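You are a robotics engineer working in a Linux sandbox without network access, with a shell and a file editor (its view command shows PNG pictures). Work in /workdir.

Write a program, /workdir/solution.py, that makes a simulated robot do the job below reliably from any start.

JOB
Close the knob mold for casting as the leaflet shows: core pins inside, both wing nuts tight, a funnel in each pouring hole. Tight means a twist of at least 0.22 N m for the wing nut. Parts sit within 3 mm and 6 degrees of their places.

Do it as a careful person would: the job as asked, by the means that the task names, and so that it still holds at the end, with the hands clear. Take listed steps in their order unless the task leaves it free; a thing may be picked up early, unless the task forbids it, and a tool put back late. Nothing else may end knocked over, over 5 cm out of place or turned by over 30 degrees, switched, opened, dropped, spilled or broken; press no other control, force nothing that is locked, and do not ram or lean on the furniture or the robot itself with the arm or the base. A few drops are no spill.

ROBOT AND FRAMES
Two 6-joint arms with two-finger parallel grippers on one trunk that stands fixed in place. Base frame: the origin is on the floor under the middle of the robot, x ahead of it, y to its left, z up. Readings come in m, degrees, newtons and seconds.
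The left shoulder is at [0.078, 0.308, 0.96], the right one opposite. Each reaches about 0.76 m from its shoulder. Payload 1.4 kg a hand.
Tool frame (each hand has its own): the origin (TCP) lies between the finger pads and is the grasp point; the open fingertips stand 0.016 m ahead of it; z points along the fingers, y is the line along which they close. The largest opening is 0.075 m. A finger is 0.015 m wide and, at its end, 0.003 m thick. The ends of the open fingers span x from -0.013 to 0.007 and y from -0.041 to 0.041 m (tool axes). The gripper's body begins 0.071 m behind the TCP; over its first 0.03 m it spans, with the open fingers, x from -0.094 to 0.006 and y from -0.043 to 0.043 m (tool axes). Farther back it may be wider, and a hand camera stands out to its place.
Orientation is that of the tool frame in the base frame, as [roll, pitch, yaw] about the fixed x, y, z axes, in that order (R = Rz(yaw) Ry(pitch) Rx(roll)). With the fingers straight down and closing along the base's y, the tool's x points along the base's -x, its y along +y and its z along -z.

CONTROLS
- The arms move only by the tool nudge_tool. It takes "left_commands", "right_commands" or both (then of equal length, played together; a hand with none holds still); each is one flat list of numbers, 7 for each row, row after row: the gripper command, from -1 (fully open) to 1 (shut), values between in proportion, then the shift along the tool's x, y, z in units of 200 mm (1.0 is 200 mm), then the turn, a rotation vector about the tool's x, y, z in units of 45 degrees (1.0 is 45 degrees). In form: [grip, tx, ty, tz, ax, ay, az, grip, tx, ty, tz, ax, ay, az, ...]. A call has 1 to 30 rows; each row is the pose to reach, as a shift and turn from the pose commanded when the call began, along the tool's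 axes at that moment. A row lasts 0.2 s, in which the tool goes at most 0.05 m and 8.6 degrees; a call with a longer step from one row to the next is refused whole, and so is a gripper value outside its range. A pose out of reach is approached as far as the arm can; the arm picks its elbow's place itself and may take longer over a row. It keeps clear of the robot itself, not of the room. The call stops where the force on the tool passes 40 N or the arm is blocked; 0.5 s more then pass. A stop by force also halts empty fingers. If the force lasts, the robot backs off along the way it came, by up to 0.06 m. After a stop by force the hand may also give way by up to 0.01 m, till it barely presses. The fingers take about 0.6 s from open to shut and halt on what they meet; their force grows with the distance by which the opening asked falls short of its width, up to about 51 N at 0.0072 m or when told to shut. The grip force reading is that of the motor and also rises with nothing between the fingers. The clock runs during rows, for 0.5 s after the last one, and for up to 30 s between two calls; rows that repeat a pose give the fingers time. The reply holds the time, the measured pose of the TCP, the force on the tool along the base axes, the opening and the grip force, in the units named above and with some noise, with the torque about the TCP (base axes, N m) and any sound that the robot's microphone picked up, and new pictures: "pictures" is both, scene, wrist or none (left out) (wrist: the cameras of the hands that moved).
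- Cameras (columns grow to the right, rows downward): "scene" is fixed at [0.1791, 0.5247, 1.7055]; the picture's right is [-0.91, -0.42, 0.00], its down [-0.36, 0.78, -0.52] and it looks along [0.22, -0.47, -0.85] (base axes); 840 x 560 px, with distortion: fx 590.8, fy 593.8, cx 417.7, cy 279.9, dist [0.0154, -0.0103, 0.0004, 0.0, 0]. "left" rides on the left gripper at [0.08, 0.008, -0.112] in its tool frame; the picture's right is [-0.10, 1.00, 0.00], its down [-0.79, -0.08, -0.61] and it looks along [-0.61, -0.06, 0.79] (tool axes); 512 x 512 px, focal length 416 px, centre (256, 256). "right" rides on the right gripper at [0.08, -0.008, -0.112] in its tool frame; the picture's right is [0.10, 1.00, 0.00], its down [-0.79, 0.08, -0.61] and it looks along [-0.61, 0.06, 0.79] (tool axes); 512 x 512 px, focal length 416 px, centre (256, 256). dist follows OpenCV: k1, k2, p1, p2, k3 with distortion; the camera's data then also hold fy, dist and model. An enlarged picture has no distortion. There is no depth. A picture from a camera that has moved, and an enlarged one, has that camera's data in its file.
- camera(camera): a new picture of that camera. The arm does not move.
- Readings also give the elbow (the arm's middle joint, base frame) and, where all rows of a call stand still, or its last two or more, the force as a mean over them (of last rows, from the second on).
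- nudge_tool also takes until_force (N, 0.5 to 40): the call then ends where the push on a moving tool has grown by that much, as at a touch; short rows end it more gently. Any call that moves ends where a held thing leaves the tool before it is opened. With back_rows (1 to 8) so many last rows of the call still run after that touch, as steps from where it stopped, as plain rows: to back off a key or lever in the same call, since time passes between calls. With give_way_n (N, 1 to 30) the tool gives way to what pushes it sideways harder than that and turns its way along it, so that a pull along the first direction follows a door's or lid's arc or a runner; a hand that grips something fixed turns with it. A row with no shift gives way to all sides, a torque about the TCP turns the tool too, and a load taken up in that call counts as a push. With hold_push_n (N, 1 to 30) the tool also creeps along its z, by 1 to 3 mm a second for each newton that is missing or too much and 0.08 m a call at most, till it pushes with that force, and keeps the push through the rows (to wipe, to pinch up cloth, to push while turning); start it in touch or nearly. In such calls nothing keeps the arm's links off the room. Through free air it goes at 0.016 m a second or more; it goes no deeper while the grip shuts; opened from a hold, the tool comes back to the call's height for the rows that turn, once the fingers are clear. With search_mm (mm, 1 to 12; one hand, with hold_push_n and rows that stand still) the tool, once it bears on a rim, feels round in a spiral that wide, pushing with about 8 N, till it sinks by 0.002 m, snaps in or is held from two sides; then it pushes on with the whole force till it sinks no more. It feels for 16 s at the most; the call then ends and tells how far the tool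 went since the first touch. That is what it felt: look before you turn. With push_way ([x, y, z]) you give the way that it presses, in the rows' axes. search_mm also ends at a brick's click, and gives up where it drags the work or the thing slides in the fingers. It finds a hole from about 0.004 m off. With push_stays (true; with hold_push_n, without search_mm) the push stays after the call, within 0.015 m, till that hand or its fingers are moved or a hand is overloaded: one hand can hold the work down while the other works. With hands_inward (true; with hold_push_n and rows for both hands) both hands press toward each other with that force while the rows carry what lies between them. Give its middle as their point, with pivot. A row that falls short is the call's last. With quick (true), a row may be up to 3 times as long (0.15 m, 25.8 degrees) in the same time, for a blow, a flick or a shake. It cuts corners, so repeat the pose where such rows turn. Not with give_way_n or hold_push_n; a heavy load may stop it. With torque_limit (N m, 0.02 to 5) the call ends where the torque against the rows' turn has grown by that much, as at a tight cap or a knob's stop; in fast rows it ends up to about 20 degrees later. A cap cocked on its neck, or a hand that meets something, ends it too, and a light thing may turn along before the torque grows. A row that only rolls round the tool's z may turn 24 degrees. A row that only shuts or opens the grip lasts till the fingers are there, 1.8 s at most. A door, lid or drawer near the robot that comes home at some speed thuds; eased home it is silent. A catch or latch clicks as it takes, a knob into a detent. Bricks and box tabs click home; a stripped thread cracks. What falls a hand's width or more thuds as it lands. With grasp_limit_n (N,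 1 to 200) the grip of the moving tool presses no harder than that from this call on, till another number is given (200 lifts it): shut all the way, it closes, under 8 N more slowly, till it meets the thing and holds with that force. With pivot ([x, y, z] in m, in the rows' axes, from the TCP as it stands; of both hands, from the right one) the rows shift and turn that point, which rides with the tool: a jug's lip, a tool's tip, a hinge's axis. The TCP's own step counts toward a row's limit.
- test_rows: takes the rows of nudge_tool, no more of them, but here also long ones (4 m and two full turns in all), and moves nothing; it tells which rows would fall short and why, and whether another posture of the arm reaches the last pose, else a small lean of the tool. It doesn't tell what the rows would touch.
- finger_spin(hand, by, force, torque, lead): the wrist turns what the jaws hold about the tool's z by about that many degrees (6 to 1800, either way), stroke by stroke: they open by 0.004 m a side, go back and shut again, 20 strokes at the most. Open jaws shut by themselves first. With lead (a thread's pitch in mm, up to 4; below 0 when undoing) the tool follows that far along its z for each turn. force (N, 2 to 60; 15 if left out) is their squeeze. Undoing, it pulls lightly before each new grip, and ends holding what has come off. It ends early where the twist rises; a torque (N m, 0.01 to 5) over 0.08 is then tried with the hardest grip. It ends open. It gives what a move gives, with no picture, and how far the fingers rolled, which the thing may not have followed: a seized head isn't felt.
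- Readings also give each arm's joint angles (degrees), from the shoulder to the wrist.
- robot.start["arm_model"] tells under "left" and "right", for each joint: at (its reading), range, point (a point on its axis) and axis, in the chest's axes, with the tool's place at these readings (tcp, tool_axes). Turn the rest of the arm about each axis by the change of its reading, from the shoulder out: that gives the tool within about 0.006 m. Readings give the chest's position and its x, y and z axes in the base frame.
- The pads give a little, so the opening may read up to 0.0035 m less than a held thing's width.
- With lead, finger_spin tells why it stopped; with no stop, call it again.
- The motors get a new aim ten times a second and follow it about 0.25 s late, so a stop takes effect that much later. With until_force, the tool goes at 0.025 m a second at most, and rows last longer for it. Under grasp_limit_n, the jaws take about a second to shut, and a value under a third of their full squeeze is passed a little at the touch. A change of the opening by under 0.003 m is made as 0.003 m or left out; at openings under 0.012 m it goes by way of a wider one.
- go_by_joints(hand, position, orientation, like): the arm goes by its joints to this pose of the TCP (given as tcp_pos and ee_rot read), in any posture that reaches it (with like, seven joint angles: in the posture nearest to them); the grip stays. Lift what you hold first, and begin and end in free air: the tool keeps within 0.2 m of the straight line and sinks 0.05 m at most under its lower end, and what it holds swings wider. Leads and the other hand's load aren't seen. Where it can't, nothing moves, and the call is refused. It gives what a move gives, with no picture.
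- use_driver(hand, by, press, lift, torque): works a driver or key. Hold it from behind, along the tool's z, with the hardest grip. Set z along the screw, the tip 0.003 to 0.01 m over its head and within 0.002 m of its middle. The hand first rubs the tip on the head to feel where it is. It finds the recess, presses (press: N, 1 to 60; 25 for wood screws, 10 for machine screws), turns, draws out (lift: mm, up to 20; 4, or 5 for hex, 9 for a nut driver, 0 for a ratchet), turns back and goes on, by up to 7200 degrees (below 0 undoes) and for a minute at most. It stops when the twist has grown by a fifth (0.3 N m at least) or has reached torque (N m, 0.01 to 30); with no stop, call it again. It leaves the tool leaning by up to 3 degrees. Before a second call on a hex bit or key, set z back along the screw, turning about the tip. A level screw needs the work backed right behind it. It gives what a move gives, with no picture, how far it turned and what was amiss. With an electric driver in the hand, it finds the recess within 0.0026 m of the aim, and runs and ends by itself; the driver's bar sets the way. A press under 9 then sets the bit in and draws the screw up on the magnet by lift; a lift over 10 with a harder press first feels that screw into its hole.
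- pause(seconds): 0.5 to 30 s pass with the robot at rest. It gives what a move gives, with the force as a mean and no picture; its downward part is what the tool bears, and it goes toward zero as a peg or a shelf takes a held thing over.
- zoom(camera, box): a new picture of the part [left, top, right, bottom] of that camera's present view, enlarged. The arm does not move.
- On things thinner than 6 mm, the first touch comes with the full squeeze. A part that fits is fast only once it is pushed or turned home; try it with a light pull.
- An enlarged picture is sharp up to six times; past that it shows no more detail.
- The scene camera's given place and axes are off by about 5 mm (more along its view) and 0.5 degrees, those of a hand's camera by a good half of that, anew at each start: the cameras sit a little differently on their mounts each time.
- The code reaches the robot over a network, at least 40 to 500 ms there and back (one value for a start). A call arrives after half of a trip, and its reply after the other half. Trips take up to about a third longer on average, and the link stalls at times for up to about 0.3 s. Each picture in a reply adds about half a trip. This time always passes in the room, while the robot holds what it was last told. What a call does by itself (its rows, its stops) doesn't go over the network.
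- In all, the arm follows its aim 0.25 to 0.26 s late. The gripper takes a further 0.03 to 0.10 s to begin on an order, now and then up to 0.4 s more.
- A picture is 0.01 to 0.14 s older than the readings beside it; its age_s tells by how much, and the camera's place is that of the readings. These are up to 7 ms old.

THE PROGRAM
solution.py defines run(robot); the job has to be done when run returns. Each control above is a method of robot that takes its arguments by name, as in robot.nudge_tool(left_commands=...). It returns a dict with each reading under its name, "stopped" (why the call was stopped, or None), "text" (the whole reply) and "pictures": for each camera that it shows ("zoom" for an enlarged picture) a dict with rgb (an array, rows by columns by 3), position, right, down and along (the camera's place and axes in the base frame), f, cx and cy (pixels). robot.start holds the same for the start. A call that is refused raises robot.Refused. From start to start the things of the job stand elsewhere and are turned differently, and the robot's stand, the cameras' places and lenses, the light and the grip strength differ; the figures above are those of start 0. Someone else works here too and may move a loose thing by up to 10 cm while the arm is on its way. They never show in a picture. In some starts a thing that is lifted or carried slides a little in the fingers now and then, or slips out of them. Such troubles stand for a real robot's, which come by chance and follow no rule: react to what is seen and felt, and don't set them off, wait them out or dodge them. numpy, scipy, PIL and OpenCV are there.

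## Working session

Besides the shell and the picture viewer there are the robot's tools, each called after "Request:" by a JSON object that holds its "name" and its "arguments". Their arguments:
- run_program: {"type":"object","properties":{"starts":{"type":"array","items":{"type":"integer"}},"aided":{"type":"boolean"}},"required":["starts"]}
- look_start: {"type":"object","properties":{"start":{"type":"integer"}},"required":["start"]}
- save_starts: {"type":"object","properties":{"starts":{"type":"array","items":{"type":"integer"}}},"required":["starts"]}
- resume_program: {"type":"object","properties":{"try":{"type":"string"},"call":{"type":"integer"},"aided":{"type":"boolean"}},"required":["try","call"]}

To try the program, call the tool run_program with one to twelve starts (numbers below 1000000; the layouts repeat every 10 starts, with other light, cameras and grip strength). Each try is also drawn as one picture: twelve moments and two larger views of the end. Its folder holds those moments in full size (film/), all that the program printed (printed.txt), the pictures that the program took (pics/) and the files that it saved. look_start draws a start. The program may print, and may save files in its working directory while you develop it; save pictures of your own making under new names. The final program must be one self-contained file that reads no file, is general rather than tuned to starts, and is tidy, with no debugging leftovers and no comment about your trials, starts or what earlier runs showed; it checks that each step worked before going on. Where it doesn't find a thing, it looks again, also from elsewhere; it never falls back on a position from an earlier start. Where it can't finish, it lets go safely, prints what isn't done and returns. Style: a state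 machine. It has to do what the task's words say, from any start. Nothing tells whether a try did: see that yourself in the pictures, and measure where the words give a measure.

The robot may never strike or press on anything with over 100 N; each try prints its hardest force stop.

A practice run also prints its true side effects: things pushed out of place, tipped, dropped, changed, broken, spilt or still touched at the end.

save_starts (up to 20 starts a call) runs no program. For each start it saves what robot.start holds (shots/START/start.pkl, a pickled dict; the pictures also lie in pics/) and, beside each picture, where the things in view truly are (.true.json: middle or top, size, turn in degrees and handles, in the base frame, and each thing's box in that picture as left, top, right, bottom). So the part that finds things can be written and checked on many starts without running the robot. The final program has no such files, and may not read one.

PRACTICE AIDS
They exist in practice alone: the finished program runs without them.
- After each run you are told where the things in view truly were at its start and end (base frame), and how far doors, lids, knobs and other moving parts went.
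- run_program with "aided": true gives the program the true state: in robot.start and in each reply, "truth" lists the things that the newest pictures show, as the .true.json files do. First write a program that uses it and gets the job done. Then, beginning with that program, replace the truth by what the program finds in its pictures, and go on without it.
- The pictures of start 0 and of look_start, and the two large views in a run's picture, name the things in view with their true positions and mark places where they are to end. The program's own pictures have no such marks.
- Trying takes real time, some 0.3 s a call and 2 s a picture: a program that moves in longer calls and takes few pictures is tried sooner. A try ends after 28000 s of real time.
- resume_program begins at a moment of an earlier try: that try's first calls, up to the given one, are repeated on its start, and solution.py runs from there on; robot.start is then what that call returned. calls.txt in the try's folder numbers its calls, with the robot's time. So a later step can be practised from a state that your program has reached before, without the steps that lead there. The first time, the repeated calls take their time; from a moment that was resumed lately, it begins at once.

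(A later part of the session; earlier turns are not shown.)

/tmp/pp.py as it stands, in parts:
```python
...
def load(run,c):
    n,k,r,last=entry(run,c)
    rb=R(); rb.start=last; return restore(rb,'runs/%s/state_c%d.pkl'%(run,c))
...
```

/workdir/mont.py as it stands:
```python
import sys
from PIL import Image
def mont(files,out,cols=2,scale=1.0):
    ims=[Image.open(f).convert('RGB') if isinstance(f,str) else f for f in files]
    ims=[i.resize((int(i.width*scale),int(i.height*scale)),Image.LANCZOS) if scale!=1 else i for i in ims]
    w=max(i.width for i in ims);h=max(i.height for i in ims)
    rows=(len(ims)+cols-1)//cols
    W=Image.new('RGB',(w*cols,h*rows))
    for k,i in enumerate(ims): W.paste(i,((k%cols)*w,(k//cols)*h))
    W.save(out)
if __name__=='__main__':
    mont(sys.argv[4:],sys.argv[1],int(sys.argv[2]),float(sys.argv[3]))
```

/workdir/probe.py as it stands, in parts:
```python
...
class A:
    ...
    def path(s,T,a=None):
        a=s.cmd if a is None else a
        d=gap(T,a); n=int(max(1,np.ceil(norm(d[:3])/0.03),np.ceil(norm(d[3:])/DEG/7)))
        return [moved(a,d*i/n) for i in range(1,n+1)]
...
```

Request:
{"name": "run_program", "arguments": {"starts": [170,171,172,173,174,175,176,177,178,179], "aided": false}}

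```text
start 170: the program ran to its end; ended at 2186 s after 1306 calls; force stops 1, the hardest at 40 N; side effects: none; picture: runs/059_start170/film.png
truly, at the start (base frame, m): pink mold half middle [0.387, -0.032, 0.765], turned -30.0 degrees; teal mold half middle [0.666, 0.273, 0.765], turned 137.0 degrees; clamp plate middle [0.635, -0.155, 0.766], turned -90.0 degrees; core pin middle [0.377, 0.13, 0.766], turned -135.0 degrees; small funnel middle [0.414, -0.204, 0.773], turned 139.0 degrees; core pin middle [0.623, 0.017, 0.766], turned -171.0 degrees; small funnel middle [0.368, -0.277, 0.762], turned 20.0 degrees; wing nut middle [0.401, 0.058, 0.759], turned 171.0 degrees; wing nut middle [0.572, 0.176, 0.759], turned 177.0 degrees; clamp base middle [0.525, 0.035, 0.795], turned -90.0 degrees; mold project board middle [0.535, 0.035, 0.755], turned -90.0 degrees
truly, at the end (base frame, m): pink mold half middle [0.53, 0.034, 0.78], turned -96.0 degrees; teal mold half middle [0.53, 0.034, 0.804], turned 84.0 degrees; clamp plate middle [0.529, 0.033, 0.823], turned -96.0 degrees; small funnel middle [0.527, 0.01, 0.833], turned 110.0 degrees; small funnel middle [0.532, 0.058, 0.833], turned 115.0 degrees; wing nut middle [0.521, -0.048, 0.839], turned 112.0 degrees; wing nut middle [0.539, 0.116, 0.839], turned 10.0 degrees
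The mold is closed: core pins inside, both wing nuts tight, a funnel in each pouring hole.

start 171: the program ran to its end; ended at 2204 s after 988 calls; force stops 0; side effects: none; picture: runs/059_start171/film.png
truly, at the start (base frame, m): pink mold half middle [0.404, 0.001, 0.765], turned 25.0 degrees; teal mold half middle [0.665, 0.045, 0.765], turned -144.0 degrees; clamp plate middle [0.635, -0.155, 0.766], turned -90.0 degrees; core pin middle [0.643, 0.129, 0.766], turned 164.0 degrees; small funnel middle [0.363, -0.295, 0.762], turned 123.0 degrees; core pin middle [0.56, 0.239, 0.766], turned -106.0 degrees; small funnel middle [0.538, -0.286, 0.773], turned -127.0 degrees; wing nut middle [0.402, -0.235, 0.759], turned -90.0 degrees; wing nut middle [0.384, 0.092, 0.759], turned -4.0 degrees; clamp base middle [0.525, 0.035, 0.795], turned -90.0 degrees; mold project board middle [0.535, 0.035, 0.755], turned -90.0 degrees
truly, at the end (base frame, m): pink mold half middle [0.525, 0.035, 0.78], turned -90.0 degrees; teal mold half middle [0.525, 0.035, 0.804], turned 90.0 degrees; clamp plate middle [0.525, 0.036, 0.823], turned -91.0 degrees; core pin middle [0.526, 0.012, 0.789], turned 105.0 degrees; small funnel middle [0.526, 0.06, 0.833], turned -177.0 degrees; small funnel middle [0.525, 0.012, 0.833], turned 172.0 degrees; wing nut middle [0.525, 0.117, 0.839], turned -90.0 degrees; wing nut middle [0.525, -0.047, 0.839], turned 161.0 degrees
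The mold is closed: core pins inside, both wing nuts tight, a funnel in each pouring hole.

start 172: the program ran to its end; ended at 1661 s after 859 calls; force stops 0; side effects: none; picture: runs/059_start172/film.png
truly, at the start (base frame, m): pink mold half middle [0.411, 0.344, 0.765], turned 24.0 degrees; teal mold half middle [0.641, 0.076, 0.765], turned -86.0 degrees; clamp plate middle [0.635, -0.105, 0.766], turned -90.0 degrees; core pin middle [0.507, 0.29, 0.766], turned -55.0 degrees; small funnel middle [0.363, 0.1, 0.762], turned 158.0 degrees; core pin middle [0.383, -0.014, 0.766], turned -57.0 degrees; small funnel middle [0.568, -0.176, 0.773], turned -63.0 degrees; wing nut middle [0.389, -0.072, 0.759], turned -121.0 degrees; wing nut middle [0.38, -0.139, 0.759], turned -114.0 degrees; clamp base middle [0.525, 0.085, 0.795], turned -90.0 degrees; mold project board middle [0.535, 0.085, 0.755], turned -90.0 degrees
truly, at the end (base frame, m): pink mold half middle [0.527, 0.085, 0.78], turned -91.0 degrees; teal mold half middle [0.527, 0.084, 0.804], turned -91.0 degrees; clamp plate middle [0.526, 0.085, 0.823], turned -91.0 degrees; core pin middle [0.527, 0.06, 0.789], turned -57.0 degrees; small funnel middle [0.527, 0.108, 0.833], turned 18.0 degrees; small funnel middle [0.526, 0.06, 0.833], turned -35.0 degrees; wing nut middle [0.528, 0.167, 0.839], turned 59.0 degrees; wing nut middle [0.525, 0.003, 0.839], turned -117.0 degrees
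The mold is closed: core pins inside, both wing nuts tight, a funnel in each pouring hole.

start 173: the program ran to its end; ended at 1827 s after 834 calls; force stops 2, the hardest at 40 N; side effects: none; picture: runs/059_start173/film.png
truly, at the start (base frame, m): pink mold half middle [0.308, 0.387, 0.765], turned -128.0 degrees; teal mold half middle [0.496, 0.318, 0.765], turned 50.0 degrees; clamp plate middle [0.535, -0.105, 0.766], turned -90.0 degrees; core pin middle [0.315, 0.077, 0.766], turned -64.0 degrees; small funnel middle [0.472, -0.176, 0.773], turned 168.0 degrees; core pin middle [0.309, 0.018, 0.766], turned 14.0 degrees; small funnel middle [0.332, -0.265, 0.752], turned -27.0 degrees; wing nut middle [0.323, 0.154, 0.759], turned -154.0 degrees; wing nut middle [0.61, 0.069, 0.751], turned -59.0 degrees; clamp base middle [0.425, 0.085, 0.795], turned -90.0 degrees; mold project board middle [0.435, 0.085, 0.755], turned -90.0 degrees
truly, at the end (base frame, m): pink mold half middle [0.425, 0.085, 0.78], turned 90.0 degrees; teal mold half middle [0.425, 0.086, 0.804], turned -90.0 degrees; clamp plate middle [0.426, 0.086, 0.823], turned -90.0 degrees; core pin middle [0.425, 0.062, 0.789], turned 69.0 degrees; small funnel middle [0.425, 0.063, 0.833], turned -166.0 degrees; core pin middle [0.425, 0.109, 0.789], turned 57.0 degrees; small funnel middle [0.426, 0.11, 0.833], turned 165.0 degrees; wing nut middle [0.426, 0.167, 0.839], turned 80.0 degrees; wing nut middle [0.424, 0.003, 0.839], turned -82.0 degrees; green t-shirt middle [0.615, -0.424, 0.775], its own corners (two of the hem, then the upper outer ends) [[0.572, -0.424, 0.745], [0.615, -0.44, 0.745], [0.664, -0.504, 0.745], [0.604, -0.318, 0.747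]], the middle of its top edge [0.666, -0.399, 0.745], 20% lying open; shirt basket middle [0.62, -0.42, 0.765], turned -90.0 degrees
The mold is closed: core pins inside, both wing nuts tight, a funnel in each pouring hole.

start 174: the program ran to its end; ended at 1656 s after 748 calls; force stops 0; side effects: none; picture: runs/059_start174/film.png
truly, at the start (base frame, m): pink mold half middle [0.508, 0.24, 0.765], turned 98.0 degrees; teal mold half middle [0.631, 0.214, 0.765], turned -88.0 degrees; clamp plate middle [0.585, -0.155, 0.766], turned -90.0 degrees; core pin middle [0.557, 0.33, 0.766], turned 20.0 degrees; small funnel middle [0.38, -0.288, 0.773], turned -21.0 degrees; core pin middle [0.419, 0.311, 0.766], turned -153.0 degrees; small funnel middle [0.394, -0.028, 0.773], turned -61.0 degrees; wing nut middle [0.344, 0.048, 0.759], turned 87.0 degrees; wing nut middle [0.57, 0.003, 0.759], turned -40.0 degrees; clamp base middle [0.475, 0.035, 0.795], turned -90.0 degrees; mold project board middle [0.485, 0.035, 0.755], turned -90.0 degrees
truly, at the end (base frame, m): pink mold half middle [0.474, 0.038, 0.78], turned 78.0 degrees; teal mold half middle [0.474, 0.038, 0.804], turned -102.0 degrees; clamp plate middle [0.474, 0.039, 0.823], turned -102.0 degrees; core pin middle [0.479, 0.061, 0.789], turned 141.0 degrees; small funnel middle [0.469, 0.015, 0.833], turned 72.0 degrees; core pin middle [0.469, 0.014, 0.789], turned 179.0 degrees; small funnel middle [0.479, 0.063, 0.833], turned -42.0 degrees; wing nut middle [0.49, 0.119, 0.839], turned 57.0 degrees; wing nut middle [0.456, -0.042, 0.839], turned 97.0 degrees
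The mold is closed: core pins inside, both wing nuts tight, a funnel in each pouring hole.

start 175: the program ran to its end; ended at 2471 s after 1088 calls; force stops 0; side effects: none; picture: runs/059_start175/film.png
truly, at the start (base frame, m): pink mold half middle [0.388, 0.114, 0.765], turned 0.0 degrees; teal mold half middle [0.455, 0.315, 0.765], turned -128.0 degrees; clamp plate middle [0.635, -0.155, 0.766], turned -90.0 degrees; core pin middle [0.396, -0.068, 0.766], turned 50.0 degrees; small funnel middle [0.394, -0.245, 0.773], turned -17.0 degrees; core pin middle [0.406, -0.031, 0.766], turned -24.0 degrees; small funnel middle [0.439, 0.032, 0.773], turned -125.0 degrees; wing nut middle [0.648, -0.023, 0.759], turned 28.0 degrees; wing nut middle [0.365, 0.029, 0.751], turned -24.0 degrees; clamp base middle [0.525, 0.035, 0.795], turned -90.0 degrees; mold project board middle [0.535, 0.035, 0.755], turned -90.0 degrees
truly, at the end (base frame, m): pink mold half middle [0.527, 0.036, 0.78], turned -90.0 degrees; teal mold half middle [0.527, 0.036, 0.804], turned 90.0 degrees; clamp plate middle [0.527, 0.037, 0.823], turned -90.0 degrees; core pin middle [0.527, 0.06, 0.789], turned -11.0 degrees; small funnel middle [0.527, 0.013, 0.833], turned -150.0 degrees; core pin middle [0.527, 0.012, 0.789], turned -101.0 degrees; small funnel middle [0.528, 0.06, 0.833], turned 129.0 degrees; wing nut middle [0.527, 0.118, 0.839], turned 80.0 degrees; wing nut middle [0.526, -0.046, 0.839], turned -71.0 degrees
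The mold is closed: core pins inside, both wing nuts tight, a funnel in each pouring hole.

start 176: the program ran to its end; ended at 1697 s after 696 calls; force stops 0; side effects: none; picture: runs/059_start176/film.png
truly, at the start (base frame, m): pink mold half middle [0.458, 0.388, 0.765], turned 126.0 degrees; teal mold half middle [0.573, 0.245, 0.765], turned 73.0 degrees; clamp plate middle [0.535, -0.005, 0.766], turned -90.0 degrees; core pin middle [0.53, 0.483, 0.766], turned 121.0 degrees; small funnel middle [0.444, -0.063, 0.773], turned 97.0 degrees; core pin middle [0.454, 0.501, 0.766], turned 146.0 degrees; small funnel middle [0.41, -0.135, 0.773], turned -103.0 degrees; wing nut middle [0.329, 0.154, 0.759], turned -79.0 degrees; wing nut middle [0.267, 0.209, 0.75], turned 25.0 degrees; clamp base middle [0.425, 0.185, 0.795], turned -90.0 degrees; mold project board middle [0.435, 0.185, 0.755], turned -90.0 degrees
truly, at the end (base frame, m): pink mold half middle [0.424, 0.185, 0.78], turned -90.0 degrees; teal mold half middle [0.424, 0.185, 0.804], turned 90.0 degrees; clamp plate middle [0.424, 0.185, 0.823], turned -91.0 degrees; core pin middle [0.424, 0.161, 0.789], turned 46.0 degrees; small funnel middle [0.423, 0.161, 0.833], turned -23.0 degrees; core pin middle [0.424, 0.209, 0.789], turned 71.0 degrees; small funnel middle [0.424, 0.209, 0.833], turned -163.0 degrees; wing nut middle [0.424, 0.267, 0.839], turned 130.0 degrees; wing nut middle [0.424, 0.103, 0.839], turned 102.0 degrees; clamp base middle [0.424, 0.185, 0.795], turned -90.0 degrees; green t-shirt middle [0.615, -0.324, 0.775], its own corners (two of the hem, then the upper outer ends) [[0.572, -0.324, 0.745], [0.615, -0.34, 0.745], [0.664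, -0.404, 0.745], [0.604, -0.218, 0.747]], the middle of its top edge [0.665, -0.299, 0.745], 20% lying open; mold project board middle [0.435, 0.185, 0.755], turned -90.0 degrees; shirt basket middle [0.62, -0.32, 0.765], turned -90.0 degrees
The mold is closed: core pins inside, both wing nuts tight, a funnel in each pouring hole.

start 177: the program ran to its end; ended at 1598 s after 705 calls; force stops 0; side effects: none; picture: runs/059_start177/film.png
truly, at the start (base frame, m): pink mold half middle [0.245, 0.315, 0.765], turned 51.0 degrees; teal mold half middle [0.507, 0.372, 0.765], turned -13.0 degrees; clamp plate middle [0.485, -0.105, 0.766], turned -90.0 degrees; core pin middle [0.417, 0.311, 0.766], turned -25.0 degrees; small funnel middle [0.387, -0.221, 0.773], turned -106.0 degrees; core pin middle [0.242, 0.13, 0.766], turned -57.0 degrees; small funnel middle [0.216, 0.028, 0.762], turned 160.0 degrees; wing nut middle [0.304, -0.131, 0.759], turned -162.0 degrees; wing nut middle [0.271, 0.084, 0.759], turned -11.0 degrees; clamp base middle [0.375, 0.085, 0.795], turned -90.0 degrees; mold project board middle [0.385, 0.085, 0.755], turned -90.0 degrees; mold leaflet middle [0.691, -0.016, 0.873], turned -82.0 degrees
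truly, at the end (base frame, m): pink mold half middle [0.374, 0.086, 0.78], turned -90.0 degrees; teal mold half middle [0.373, 0.086, 0.804], turned -90.0 degrees; clamp plate middle [0.374, 0.087, 0.823], turned -91.0 degrees; core pin middle [0.373, 0.109, 0.789], turned 53.0 degrees; small funnel middle [0.373, 0.11, 0.833], turned -105.0 degrees; core pin middle [0.373, 0.062, 0.789], turned 169.0 degrees; small funnel middle [0.373, 0.062, 0.833], turned 102.0 degrees; wing nut middle [0.374, 0.168, 0.839], turned 113.0 degrees; wing nut middle [0.373, 0.004, 0.839], turned -90.0 degrees; green t-shirt middle [0.565, -0.424, 0.775], its own corners (two of the hem, then the upper outer ends) [[0.522, -0.424, 0.745], [0.565, -0.44, 0.745], [0.614, -0.504, 0.745], [0.554, -0.318, 0.747]], the middle of its top edge [0.615, -0.399, 0.745], 20% lying open; purple t-shirt middle [0.575, 0.594, 0.775], its own corners (two of the hem, then the upper outer ends) [[0.618, 0.594, 0.745], [0.575, 0.61, 0.745], [0.526, 0.674, 0.745], [0.586, 0.488, 0.747]], the middle of its top edge [0.525, 0.569, 0.745], 20% lying open; shirt basket middle [0.57, -0.42, 0.765], turned -90.0 degrees; shirt basket middle [0.57, 0.59, 0.765], turned -90.0 degrees; clamp base middle [0.374, 0.086, 0.795], turned -90.0 degrees; mold project board middle [0.385, 0.085, 0.755], turned -90.0 degrees
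The mold is closed: core pins inside, both wing nuts tight, a funnel in each pouring hole.

start 178: the program ran to its end; ended at 3036 s after 707 calls; force stops 0; side effects: none; picture: runs/059_start178/film.png
truly, at the start (base frame, m): pink mold half middle [0.284, 0.476, 0.765], turned -120.0 degrees; teal mold half middle [0.425, 0.409, 0.765], turned 177.0 degrees; clamp plate middle [0.485, -0.005, 0.766], turned -90.0 degrees; core pin middle [0.574, 0.346, 0.746], turned 89.0 degrees; small funnel middle [0.552, 0.012, 0.762], turned 79.0 degrees; core pin middle [0.467, 0.223, 0.766], turned -44.0 degrees; small funnel middle [0.553, -0.075, 0.762], turned -5.0 degrees; wing nut middle [0.336, 0.001, 0.759], turned 61.0 degrees; wing nut middle [0.419, -0.05, 0.759], turned -9.0 degrees; clamp base middle [0.375, 0.185, 0.795], turned -90.0 degrees; mold project board middle [0.385, 0.185, 0.755], turned -90.0 degrees; green t-shirt middle [0.565, -0.324, 0.775], its own corners (two of the hem, then the upper outer ends) [[0.522, -0.324, 0.745], [0.565, -0.34, 0.745], [0.614, -0.404, 0.745], [0.554, -0.218, 0.747]], the middle of its top edge [0.615, -0.299, 0.745], 20% lying open; shirt basket middle [0.57, -0.32, 0.765], turned -90.0 degrees; mold leaflet middle [0.693, 0.238, 0.873], turned -91.0 degrees
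truly, at the end (base frame, m): pink mold half middle [0.319, 0.295, 0.786], turned -171.0 degrees; teal mold half middle [0.425, 0.408, 0.765], turned 177.0 degrees; clamp plate middle [0.485, -0.005, 0.766], turned -90.0 degrees; core pin middle [0.343, 0.298, 0.794], turned 81.0 degrees; small funnel middle [0.552, 0.012, 0.762], turned 79.0 degrees; core pin middle [0.295, 0.29, 0.794], turned -159.0 degrees; small funnel middle [0.553, -0.075, 0.762], turned -5.0 degrees; wing nut middle [0.337, 0.003, 0.759], turned 61.0 degrees; wing nut middle [0.422, -0.051, 0.759], turned -9.0 degrees; clamp base middle [0.32, 0.293, 0.8], turned -171.0 degrees; green t-shirt middle [0.565, -0.324, 0.775], its own corners (two of the hem, then the upper outer ends) [[0.522, -0.324, 0.745], [0.565, -0.34, 0.745], [0.614, -0.404, 0.745], [0.554, -0.218, 0.747]], the middle of its top edge [0.615, -0.299, 0.745], 20% lying open; shirt basket middle [0.57, -0.32, 0.765], turned -90.0 degrees; mold project board middle [0.385, 0.185, 0.755], turned -90.0 degrees
Not done: 1 x teal mold half not in place, 1 x clamp plate not in place, 2 x wing nut not in place, 2 x funnel not in place, wing nuts not tight. Last trouble: the mold is not to be found.

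start 179: the program ran to its end; ended at 1887 s after 885 calls; force stops 0; side effects: none; picture: runs/059_start179/film.png
truly, at the start (base frame, m): pink mold half middle [0.416, 0.362, 0.765], turned -178.0 degrees; teal mold half middle [0.568, 0.155, 0.765], turned 90.0 degrees; clamp plate middle [0.535, -0.155, 0.766], turned -90.0 degrees; core pin middle [0.504, -0.031, 0.766], turned 89.0 degrees; small funnel middle [0.385, -0.13, 0.773], turned -165.0 degrees; core pin middle [0.507, 0.148, 0.766], turned -50.0 degrees; small funnel middle [0.249, -0.256, 0.752], turned 93.0 degrees; wing nut middle [0.437, -0.122, 0.759], turned -98.0 degrees; wing nut middle [0.341, 0.008, 0.759], turned 31.0 degrees; clamp base middle [0.425, 0.035, 0.795], turned -90.0 degrees; mold project board middle [0.435, 0.035, 0.755], turned -90.0 degrees; purple t-shirt middle [0.625, 0.544, 0.775], its own corners (two of the hem, then the upper outer ends) [[0.668, 0.544, 0.745], [0.625, 0.56, 0.745], [0.576, 0.624, 0.745], [0.635, 0.438, 0.747]], the middle of its top edge [0.574, 0.52, 0.745], 20% lying open; shirt basket middle [0.62, 0.54, 0.765], turned -90.0 degrees
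truly, at the end (base frame, m): pink mold half middle [0.436, 0.032, 0.78], turned 82.0 degrees; teal mold half middle [0.435, 0.032, 0.804], turned -97.0 degrees; clamp plate middle [0.435, 0.033, 0.823], turned -97.0 degrees; core pin middle [0.438, 0.056, 0.789], turned 168.0 degrees; small funnel middle [0.433, 0.009, 0.833], turned 128.0 degrees; core pin middle [0.432, 0.008, 0.789], turned -154.0 degrees; small funnel middle [0.438, 0.056, 0.833], turned -158.0 degrees; wing nut middle [0.424, -0.05, 0.839], turned 127.0 degrees; wing nut middle [0.446, 0.113, 0.839], turned 12.0 degrees; green t-shirt middle [0.616, -0.474, 0.775], its own corners (two of the hem, then the upper outer ends) [[0.572, -0.474, 0.745], [0.615, -0.49, 0.745], [0.664, -0.554, 0.745], [0.605, -0.368, 0.747]], the middle of its top edge [0.666, -0.449, 0.745], 20% lying open; purple t-shirt middle [0.625, 0.544, 0.775], its own corners (two of the hem, then the upper outer ends) [[0.668, 0.544, 0.745], [0.625, 0.56, 0.745], [0.576, 0.624, 0.745], [0.635, 0.438, 0.747]], the middle of its top edge [0.574, 0.52, 0.745], 20% lying open; shirt basket middle [0.62, 0.54, 0.765], turned -90.0 degrees; shirt basket middle [0.62, -0.47, 0.765], turned -90.0 degrees
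The mold is closed: core pins inside, both wing nuts tight, a funnel in each pouring hole.
```

View /workdir/runs/059_start178/film.png

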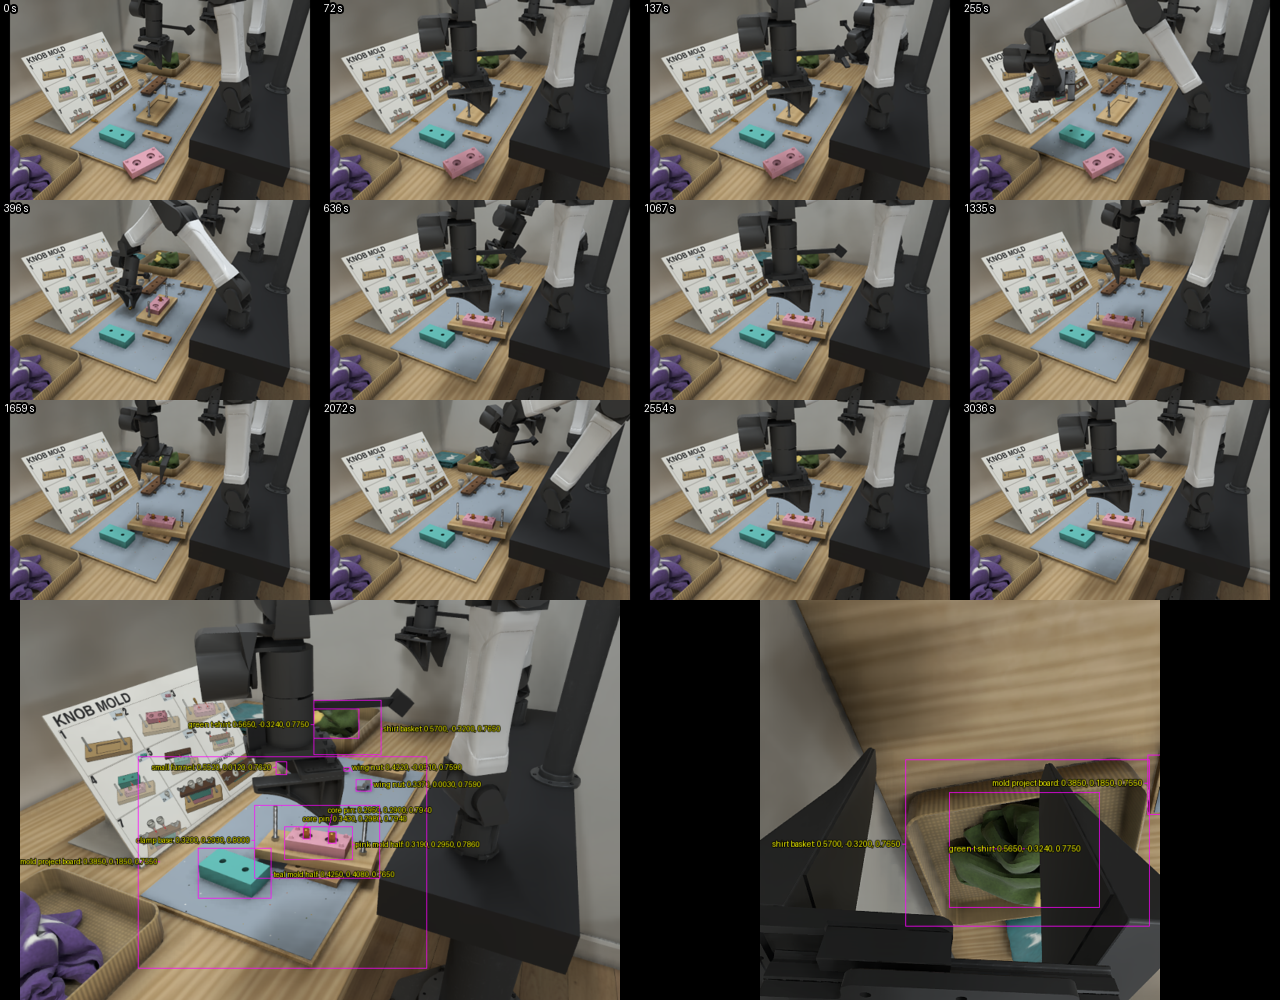

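```bash
cd /workdir; ls runs/059_start178/film; ls runs/059_start178/pics | grep png | awk -F_ '$1>=85 && $1<300' | sed 's/.png//' | tr '\n' ' '; echo; sed -n '85,260p' runs/059_start178/calls.txt | awk '{printf "%s:%d:%s ", $1,$2,substr($4,1,1)}'; echo; grep -n -A32 'def find_mold' src/*.py | cut -d- -f3- | cut -c1-150;  grep -n -A26 'def spot_mold' src/*.py | cut -d- -f3- | cut -c1-150
```

```text
00_0s.png
01_72s.png
02_137s.png
03_255s.png
04_396s.png
05_636s.png
06_1067s.png
07_1335s.png
08_1659s.png
09_2072s.png
10_2554s.png
11_3036s.png
085_zoom 087_zoom 092_left 094_left 097_left 098_zoom 100_zoom 108_zoom 111_left 115_left 117_left 119_left 127_left 129_left 132_zoom 137_zoom 140_left 141_zoom 143_left 144_zoom 147_left 148_zoom 150_left 151_zoom 153_left 154_zoom 156_left 157_zoom 159_left 160_zoom 163_left 164_zoom 170_left 171_zoom 174_zoom 181_zoom 189_zoom 191_zoom 199_zoom 208_zoom 211_left 212_zoom 214_left 215_zoom 222_left 223_zoom 225_zoom 232_zoom 236_left 239_left 247_zoom 250_left 252_left 254_left 256_left 262_right 264_right 269_left 271_left 273_left 276_left 282_right 284_right 288_left 291_left 293_left 295_left 
85:282:n 86:282:c 87:286:n 88:288:n 89:288:c 90:291:n 91:291:c 92:294:n 93:295:c 94:297:n 95:299:n 96:300:n 97:301:n 98:303:n 99:305:n 100:306:c 101:309:n 102:309:c 103:317:n 104:318:z 105:319:n 106:321:n 107:322:n 108:323:n 109:324:z 110:327:n 111:329:n 112:330:c 113:330:z 114:333:n 115:333:c 116:334:z 117:337:n 118:337:c 119:338:z 120:341:n 121:341:c 122:342:z 123:345:n 124:345:c 125:346:z 126:348:n 127:348:c 128:349:z 129:351:n 130:351:c 131:352:z 132:355:n 133:355:c 134:356:z 135:359:n 136:360:n 137:361:n 138:362:n 139:364:n 140:364:c 141:365:z 142:376:n 143:376:z 144:378:n 145:379:n 146:380:n 147:382:n 148:383:n 149:384:n 150:385:z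 151:391:n 152:392:n 153:393:n 154:394:n 155:396:n 156:397:n 157:398:z 158:402:n 159:403:z 160:405:n 161:406:n 162:407:n 163:409:n 164:410:n 165:412:n 166:414:n 167:414:z 168:416:n 169:418:n 170:419:n 171:420:n 172:421:n 173:422:n 174:424:n 175:424:z 176:431:n 177:433:n 178:433:c 179:434:z 180:437:n 181:437:c 182:438:z 183:441:n 184:442:n 185:443:n 186:444:n 187:445:n 188:446:c 189:446:z 190:452:n 191:452:z 192:454:n 193:455:n 194:457:n 195:458:n 196:459:n 197:461:n 198:461:z 199:468:n 200:470:n 201:471:c 202:474:n 203:476:n 204:476:c 205:478:n 206:484:n 207:485:n 208:487:n 209:488:n 210:489:n 211:490:n 212:491:z 213:497:n 214:498:c 215:505:n 216:505:c 217:514:n 218:514:c 219:523:n 220:523:c 221:535:n 222:537:n 223:544:n 224:549:n 225:550:c 226:558:n 227:558:c 228:570:n 229:576:n 230:581:n 231:582:c 232:590:n 233:590:c 234:600:n 235:600:c 236:609:n 237:609:c 238:621:n 239:623:n 240:630:n 241:635:n 242:636:c 243:643:n 244:643:c 245:655:n 246:661:n 247:666:n 248:666:c 249:675:n 250:676:c 251:685:n 252:686:c 253:693:n 254:694:c 255:704:n 256:711:n 257:717:n 258:718:c 259:726:n 260:726:c 
src/k_cell.py:237:    def find_mold(self):
        """Look for the mold from above, where it stood and round about; a new place takes a second look.
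        Returns the arm that sees it."""
        shape, eyes, before = self.mold(), [], self.base.pose
        for _ in range(6):
            relief = self.relief()
            relief.floor(MAT_Z + 0.11)
            arm = self.overlook(self.base.middle(), relief, 0.3, eyes)
            if arm is None:
                break
            view = arm.picture()
            eyes.append(view.pose[:3, 3])
            if self.spot_mold([view], 0.02):
                return arm
            starts = [shift(x, y) @ before @ turn(EZ, yaw * DEG) for x, y in product((-0.07, 0, 0.07), repeat=2)
                      for yaw in range(-48, 49, 6)]
            self.screen(view, self.base, *self.seated(*PARTS))
            fit = best_of(fit_pose([view], shape, T, spread((15, 15, 3), (1, 1, 4)), 6 * MM)
                          for _, T in search_pose(view, shape, starts, 0.045, keep=4))
            self.move_base(fit.pose if fit.support > 0.55 else before)
        raise Setback('the mold is not to be found')

    def spot_load(self, arm, view, fresh=False):
        """Measure how the thing in the fingers sits. Its distance is the least sure, so that is kept unless it slid."""
        thing, hold = arm.load
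        tool = arm.pose()
        before = thing.pose = tool @ hold
        if thing.kind in (PINK, TEAL):
            thing.shape = thing.kind.shape.squeezed(min(arm.opening() / MM + 0.2, 53.3) / 56)
        prior = spread((3, 1.5, 3), (3, 5, 3), tool[:3, :3])
        fit = fit_pose([view], thing.shape, before, prior, 2 * MM, thing)
        for pitches, rolls in ((range(-8, 9, 4), [0]), (range(-60, 61, 6), range(-18, 19, 6))):
            if fit.support < 0.75 or fresh and len(rolls) == 1:
src/k_cell.py:218:    def spot_mold(self, views, radius=0.0, doubt=5.0):
        """Measure where the mold stands."""
        shape, start = self.mold(), self.base.pose
        for view in views:
            self.screen(view, self.base, *self.seated(PINK, PIN, TEAL, PLATE, FUNNEL))
        prior = spread(doubt * np.array([1, 1, 0.6]), doubt * np.array([0.2, 0.2, 0.6]))
        starts = [start]
        if radius:
            turns = [start @ turn(EZ, angle * DEG) for angle in range(-6, 7, 2)]
            starts = [T for _, T in search_pose(views[0], shape, turns, radius, keep=2)]
        fit = best_of(fit_pose(views, shape, T, prior, min(3, 1 + doubt) * MM) for T in starts)
        note('mold', fit.support, fit.count, gap(fit.pose, start), when=fit.support < 0.75 or fit.count < 150 or norm(gap(fit.pose, start)[:3]) > 2.5 
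        seen = fit.support > np.interp(norm(gap(fit.pose, start)[:3]), (0.01, 0.03), (0.55, 0.72))
        if seen:
            self.move_base(fit.pose)
        for view in views:
            self.screen(view)
        return seen

    def find_mold(self):
        """Look for the mold from above, where it stood and round about; a new place takes a second look.
        Returns the arm that sees it."""
        shape, eyes, before = self.mold(), [], self.base.pose
        for _ in range(6):
            relief = self.relief()
            relief.floor(MAT_Z + 0.11)
            arm = self.overlook(self.base.middle(), relief, 0.3, eyes)
```

```bash
cd /workdir/runs/059_start178/pics && python3 ../../../mont.py /tmp/m178.png 4 0.68 208_zoom.png 211_left.png 214_left.png 215_zoom.png 222_left.png 223_zoom.png 225_zoom.png 232_zoom.png 236_left.png 239_left.png 247_zoom.png 250_left.png 252_left.png 254_left.png 256_left.png 262_right.png; python3 - <<'E'
import json
for n in '222_left 225_zoom 232_zoom 236_left 239_left 247_zoom 250_left'.split():
    d=json.load(open(n+'.json')); print(n,{k:[round(x,3) for x in v] for k,v in d.items() if k in('position','along')})
E
```

```text
222_left {'position': [0.246, 0.14, 0.864], 'along': [0.893, 0.449, -0.026]}
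225_zoom {'position': [0.349, 0.423, 0.933], 'along': [0.577, -0.079, -0.813]}
232_zoom {'position': [0.348, 0.417, 0.929], 'along': [0.589, -0.075, -0.805]}
236_left {'position': [0.423, 0.102, 1.003], 'along': [0.034, 0.636, -0.771]}
239_left {'position': [0.322, 0.102, 1.003], 'along': [0.038, 0.636, -0.771]}
247_zoom {'position': [0.351, 0.419, 0.935], 'along': [0.594, -0.077, -0.801]}
250_left {'position': [0.364, 0.197, 1.098], 'along': [0.015, 0.156, -0.988]}
```

View /tmp/m178.png

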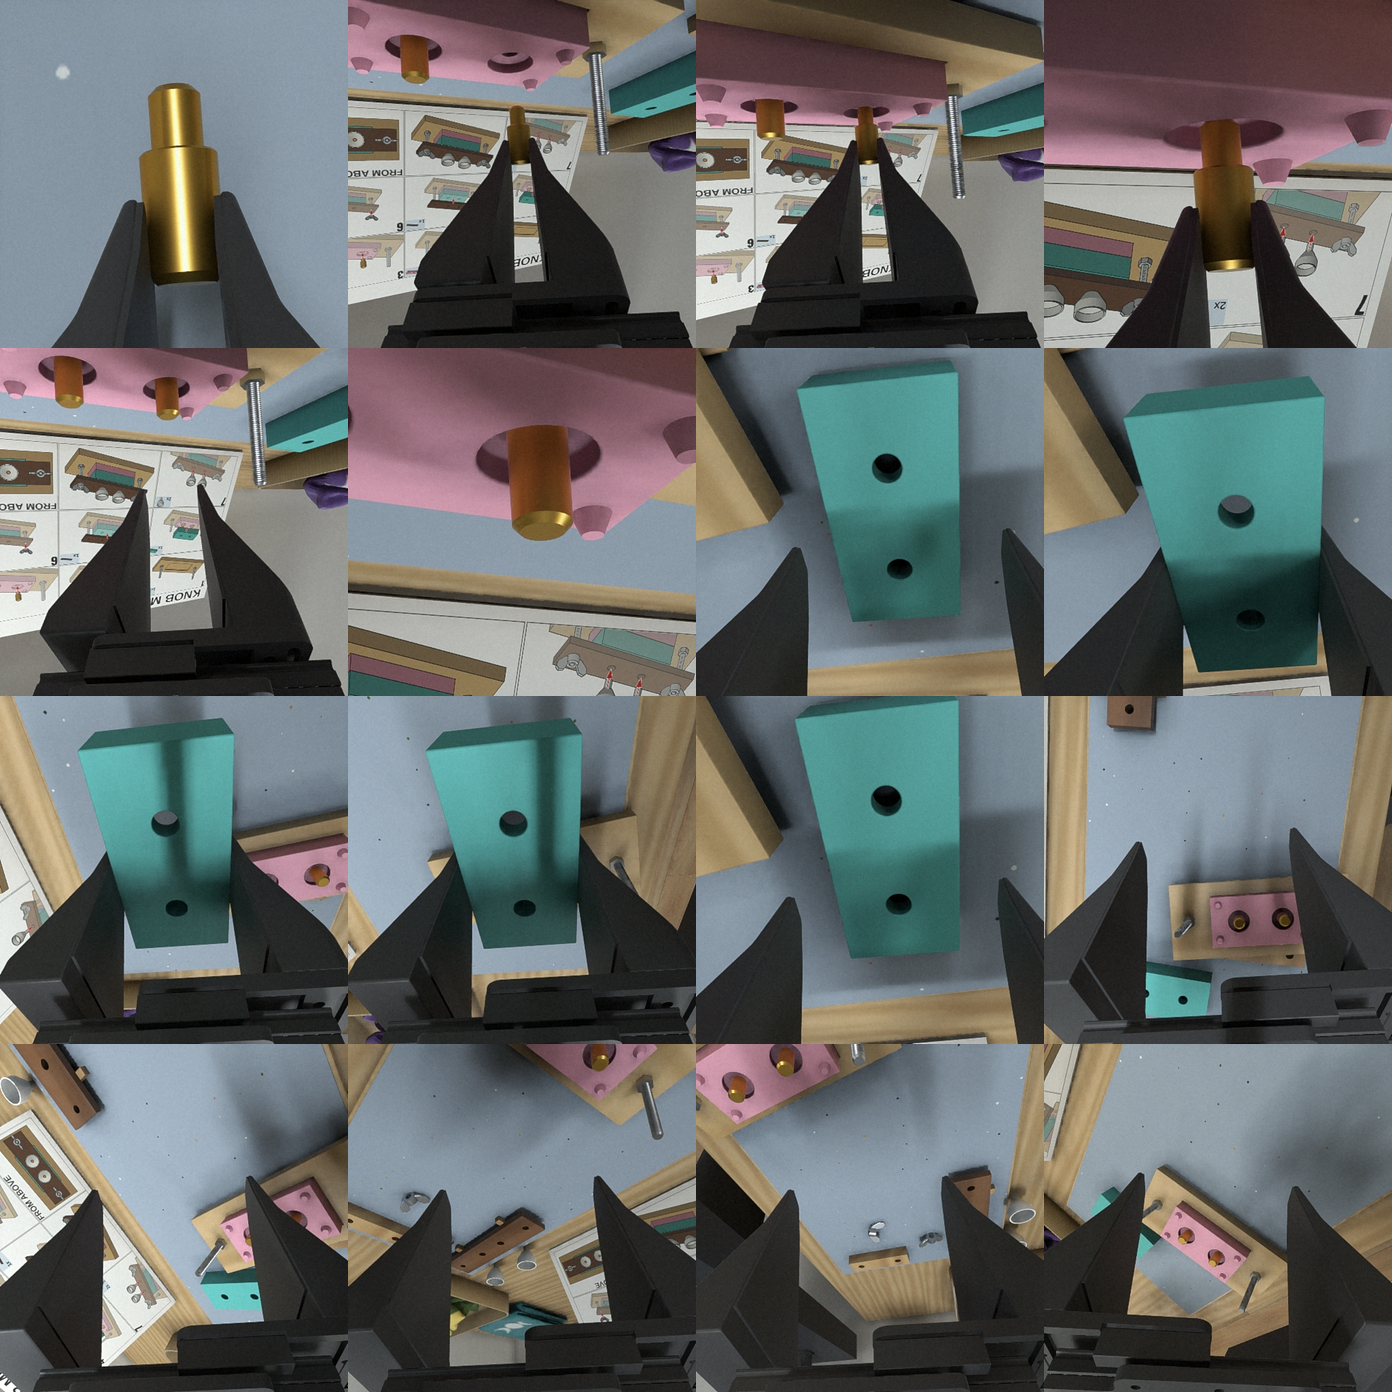

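```bash
cd /workdir && python3 - <<'E'
import glob,os,cv2,numpy as np,json
from mont import mont
out=[]
for s in (170,171,172):
    fs=sorted(glob.glob(f'runs/059_start{s}/film/*.png'))
    print(s,[os.path.basename(f)[:-4] for f in fs])
    ps=sorted(glob.glob(f'runs/059_start{s}/pics/*_left.png')+glob.glob(f'runs/059_start{s}/pics/*_right.png'),key=lambda f:int(os.path.basename(f).split('_')[0]))
    best=[]
    for f in ps:
        h=cv2.cvtColor(cv2.imread(f),cv2.COLOR_BGR2HSV).astype(int)
        pink=(((h[...,0]>150)|(h[...,0]<4))&(h[...,1]>35)&(h[...,1]<150)&(h[...,2]>90)).mean()
        teal=((h[...,0]>75)&(h[...,0]<97)&(h[...,1]>90)).mean()
        best.append((f,pink,teal))
    k=next(i for i,(f,p,t) in enumerate(best) if t>0.09 and i>25 and any(b[1]>0.03 for b in best[max(i-3,0):i+2]))
    sel=[b[0] for b in best[k-1:k+2]]
    print([os.path.basename(f) for f in sel]); out+=sel+[fs[-1]]
from PIL import Image
mont([Image.open(f).convert('RGB').resize((400,400) if 'pics' in f else (533,400)).crop((0,0,400,400) if 'pics' in f else (66,0,466,400)) for f in out],'/tmp/pins.png',4,0.85)
E
sed -n '/def route/,/def park/p' src/k_cell.py | cut -c1-150; grep -n -A22 'def gripper_solids' src/c_parts.py | cut -d- -f2- | cut -c1-150; grep -n 'STUD_TOP\s*[,=]\|^MAT_Z\|MAT_Z.* = ' src/[a-c]_*.py | head -4
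```

```text
170 ['00_0s', '01_54s', '02_122s', '03_193s', '04_307s', '05_476s', '06_762s', '07_1004s', '08_1248s', '09_1464s', '10_1805s', '11_2186s']
['303_left.png', '305_left.png', '321_left.png']
171 ['00_0s', '01_66s', '02_127s', '03_195s', '04_318s', '05_504s', '06_790s', '07_1030s', '08_1291s', '09_1508s', '10_1860s', '11_2204s']
['306_left.png', '328_left.png', '337_left.png']
172 ['00_0s', '01_50s', '02_112s', '03_176s', '04_266s', '05_375s', '06_530s', '07_748s', '08_1035s', '09_1219s', '10_1429s', '11_1661s']
    def route(self, arm, T, relief):
        """Joint angles that lead to a pose: up, across and down, no higher than need be."""
        points = gripper_points(round(arm.opening(), 3))[::2]
        if arm.load:
            thing, hold = arm.load
            points = np.vstack([points, apply(hold, thing.kind.corners), apply(hold, thing.kind.shape.edges[::3, :3])])
        start = arm.pose()
        low, high = arm.chain.limits
        best = None
        for lift in np.arange(0, 0.3, 0.025):
            level = min(start[2, 3], T[2, 3]) + lift
            a, b = (raised(P, max(0.0, level - P[2, 3])) for P in (start, T))
            up, down = np.clip(arm.line(start, a), low, high), np.clip(arm.line(T, b), low, high)
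            count = int(np.abs(down[-1] - up[-1]).max() / (3 * DEG)) + 2
            bulge = np.sin(np.linspace(0, np.pi, count))[:, None].clip(0) ** 0.6 * (0, 1, -1.3, 0.3, 0, 0)
            for stretch in np.arange(0, 41, 10) * DEG:
                across = np.clip(np.linspace(up[-1], down[-1], count) + stretch * bulge, low, high)
                poses = arm.pose(across)
                clear = arm.chain.clearance(across, poses)
                if clear.min() >= min(0.1, clear[0], clear[-1]):
                    break
            least = relief.gaps(poses, points)[:, 2].min()
            if best is None or least > best[0]:
                best = least, [*up[:-1], *across[::2], *down[::-1], arm.joints(T)]
            if least > (30 if arm.load and not arm.load[0].kind.small else 18) * MM:
                break
        return best[1]

    def move(self, arm, T, relief):
        if self.missing():
            relief.floor(MAT_Z + 0.05)
        for _ in range(3):
            stopped = arm.play(arm.lead(self.route(arm, T, relief)))
            if not stopped or norm(gap(arm.pose(), T)[:3]) < 8 * MM:
                return
            arm.glide(raised(arm.pose(), 0.03))
            if stopped != 'out of reach':
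                break
        raise Setback('the arm was stopped on its way')

    def travel(self, arm, T, relief=None):
        """Take an arm to a pose, with the other one out of the way."""
        for other in self.working - {arm}:
            self.park(other)
        self.working.add(arm)
        self.move(arm, T, relief or self.relief())

    def park(self, arm):
103:def gripper_solids(opening):
    """The fingers, from their cuts (z, least x, most x, thickness), and the gripper's body."""
    shape = Shape()
    half = opening / MM / 2
    for side in (-1, 1):
        for cuts in zip(FINGER_CUTS, FINGER_CUTS[1:]):
            shape.solid([(x, side * (half + y), z) for z, *ends, thick in cuts for x in ends for y in (0, thick)])
    wide = max(48, half + 25)
    return shape.solid([(x, y, z) for x in (-94, 8) for y in (-wide, wide) for z in (-64, -100)])


@lru_cache(maxsize=64)
def gripper_points(opening):
    """Points on the skin of the fingers, the gripper, its camera and the wrist."""
    half = opening / MM / 2
    points = []
    depths, least, most, thick = np.array(FINGER_CUTS[::-1], float).T
    for z in (15, 10, 4, -3, -10, -18, -26, -34, -42, -50, -58, -66):
        a, b, t = (np.interp(z, depths, column) for column in (least, most, thick))
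        points += [(x, side * (half + y), z) for x in np.linspace(a, b, int((b - a) / 8) + 2)
                   for y in (0, t) for side in (-1, 1)]
    for xs, ys, zs in (((-94, 8), (-50, 50), (-66, -102)), ((-78, -10), (-34, 34), (-102, -215)),
                       ((8, 66), (-12, 12), (-106, -145)), ((66, 98), (-22, 22), (-98, -132))):
src/c_parts.py:5:TABLE_Z, MAT_Z, STAND_X, STAND_Z = 0.740, 0.751, 0.16, 0.84
src/c_parts.py:6:BASE_TOP, POCKET_FLOOR, STUD_TOP, STUD_X = 19.2, 15.0, 88.2, 82.0Traceback (most recent call last):
  File "<stdin>", line 14, in <module>
StopIteration
```

View /tmp/pins.png

```text
The path /tmp/pins.png does not exist. Please provide a valid path.
```

```bash
cd /workdir && python3 - <<'E'
import glob,os,cv2,numpy as np,json
from mont import mont
from PIL import Image
out=[]
for s in (170,171,172):
    fs=sorted(glob.glob(f'runs/059_start{s}/film/*.png'))
    ps=sorted([f for f in glob.glob(f'runs/059_start{s}/pics/*.png') if 'scene' not in f],key=lambda f:int(os.path.basename(f).split('_')[0]))
    best=[]
    for f in ps[:230]:
        h=cv2.cvtColor(cv2.imread(f),cv2.COLOR_BGR2HSV).astype(int)
        pink=(((h[...,0]>150)|(h[...,0]<4))&(h[...,1]>35)&(h[...,1]<150)&(h[...,2]>70)).mean()
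        teal=((h[...,0]>75)&(h[...,0]<97)&(h[...,1]>90)).mean()
        best.append((f,pink,teal))
    k=next(i for i,(f,p,t) in enumerate(best) if t>0.15 and 'zoom' in f and sum(b[1]>0.03 for b in best[:i])>10)
    pre=[b[0] for b in best[:k] if b[1]>0.02 and 'zoom' not in b[0]][-1]
    post=[b[0] for b in best[k:] if 'zoom' not in b[0]][:2]
    sel=[pre]+post; print(s,[os.path.basename(f) for f in sel]); out+=sel+[fs[-1]]
mont([Image.open(f).convert('RGB').resize((400,400) if 'pics' in f else (620,400)).crop((0,0,400,400) if 'pics' in f else (110,0,510,400)) for f in out],'/tmp/pins.png',4,0.85)
E
grep -E 'plan ' runs/055_start148/log.txt | head -5 | cut -c1-110; ls runs/055_start148 | grep state_c | tr '\n' ' '
```

```text
170 ['296_left.png', '321_left.png', '324_left.png']
171 ['204_left.png', '253_left.png', '257_left.png']
172 ['178_left.png', '181_left.png', '184_left.png']
[99 276s] plan pink mold half left 0.00268 True w 0.056 lean put 1.48e-06 part tilt 1.48e-06
[126 321s] plan core pin left 0.354 True w 0.012 lean put 14.8 part tilt 0.3
[152 351s] plan core pin left 11.4 False w 0.012 lean put 20 part tilt 90
[168 380s] plan core pin left 3.66 True w 0.012 lean put 50.3 part tilt 0.739
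[176 391s] plan core pin left 6.8 True w 0.012 lean put 54.9 part tilt 0.739
state_c126.pkl state_c152.pkl state_c168.pkl state_c176.pkl state_c207.pkl state_c233.pkl state_c260.pkl state_c277.pkl state_c308.pkl state_c332.pkl state_c351.pkl state_c384.pkl state_c408.pkl state_c423.pkl state_c441.pkl state_c450.pkl state_c453.pkl state_c456.pkl state_c639.pkl state_c663.pkl state_c713.pkl state_c722.pkl state_c99.pkl 
```

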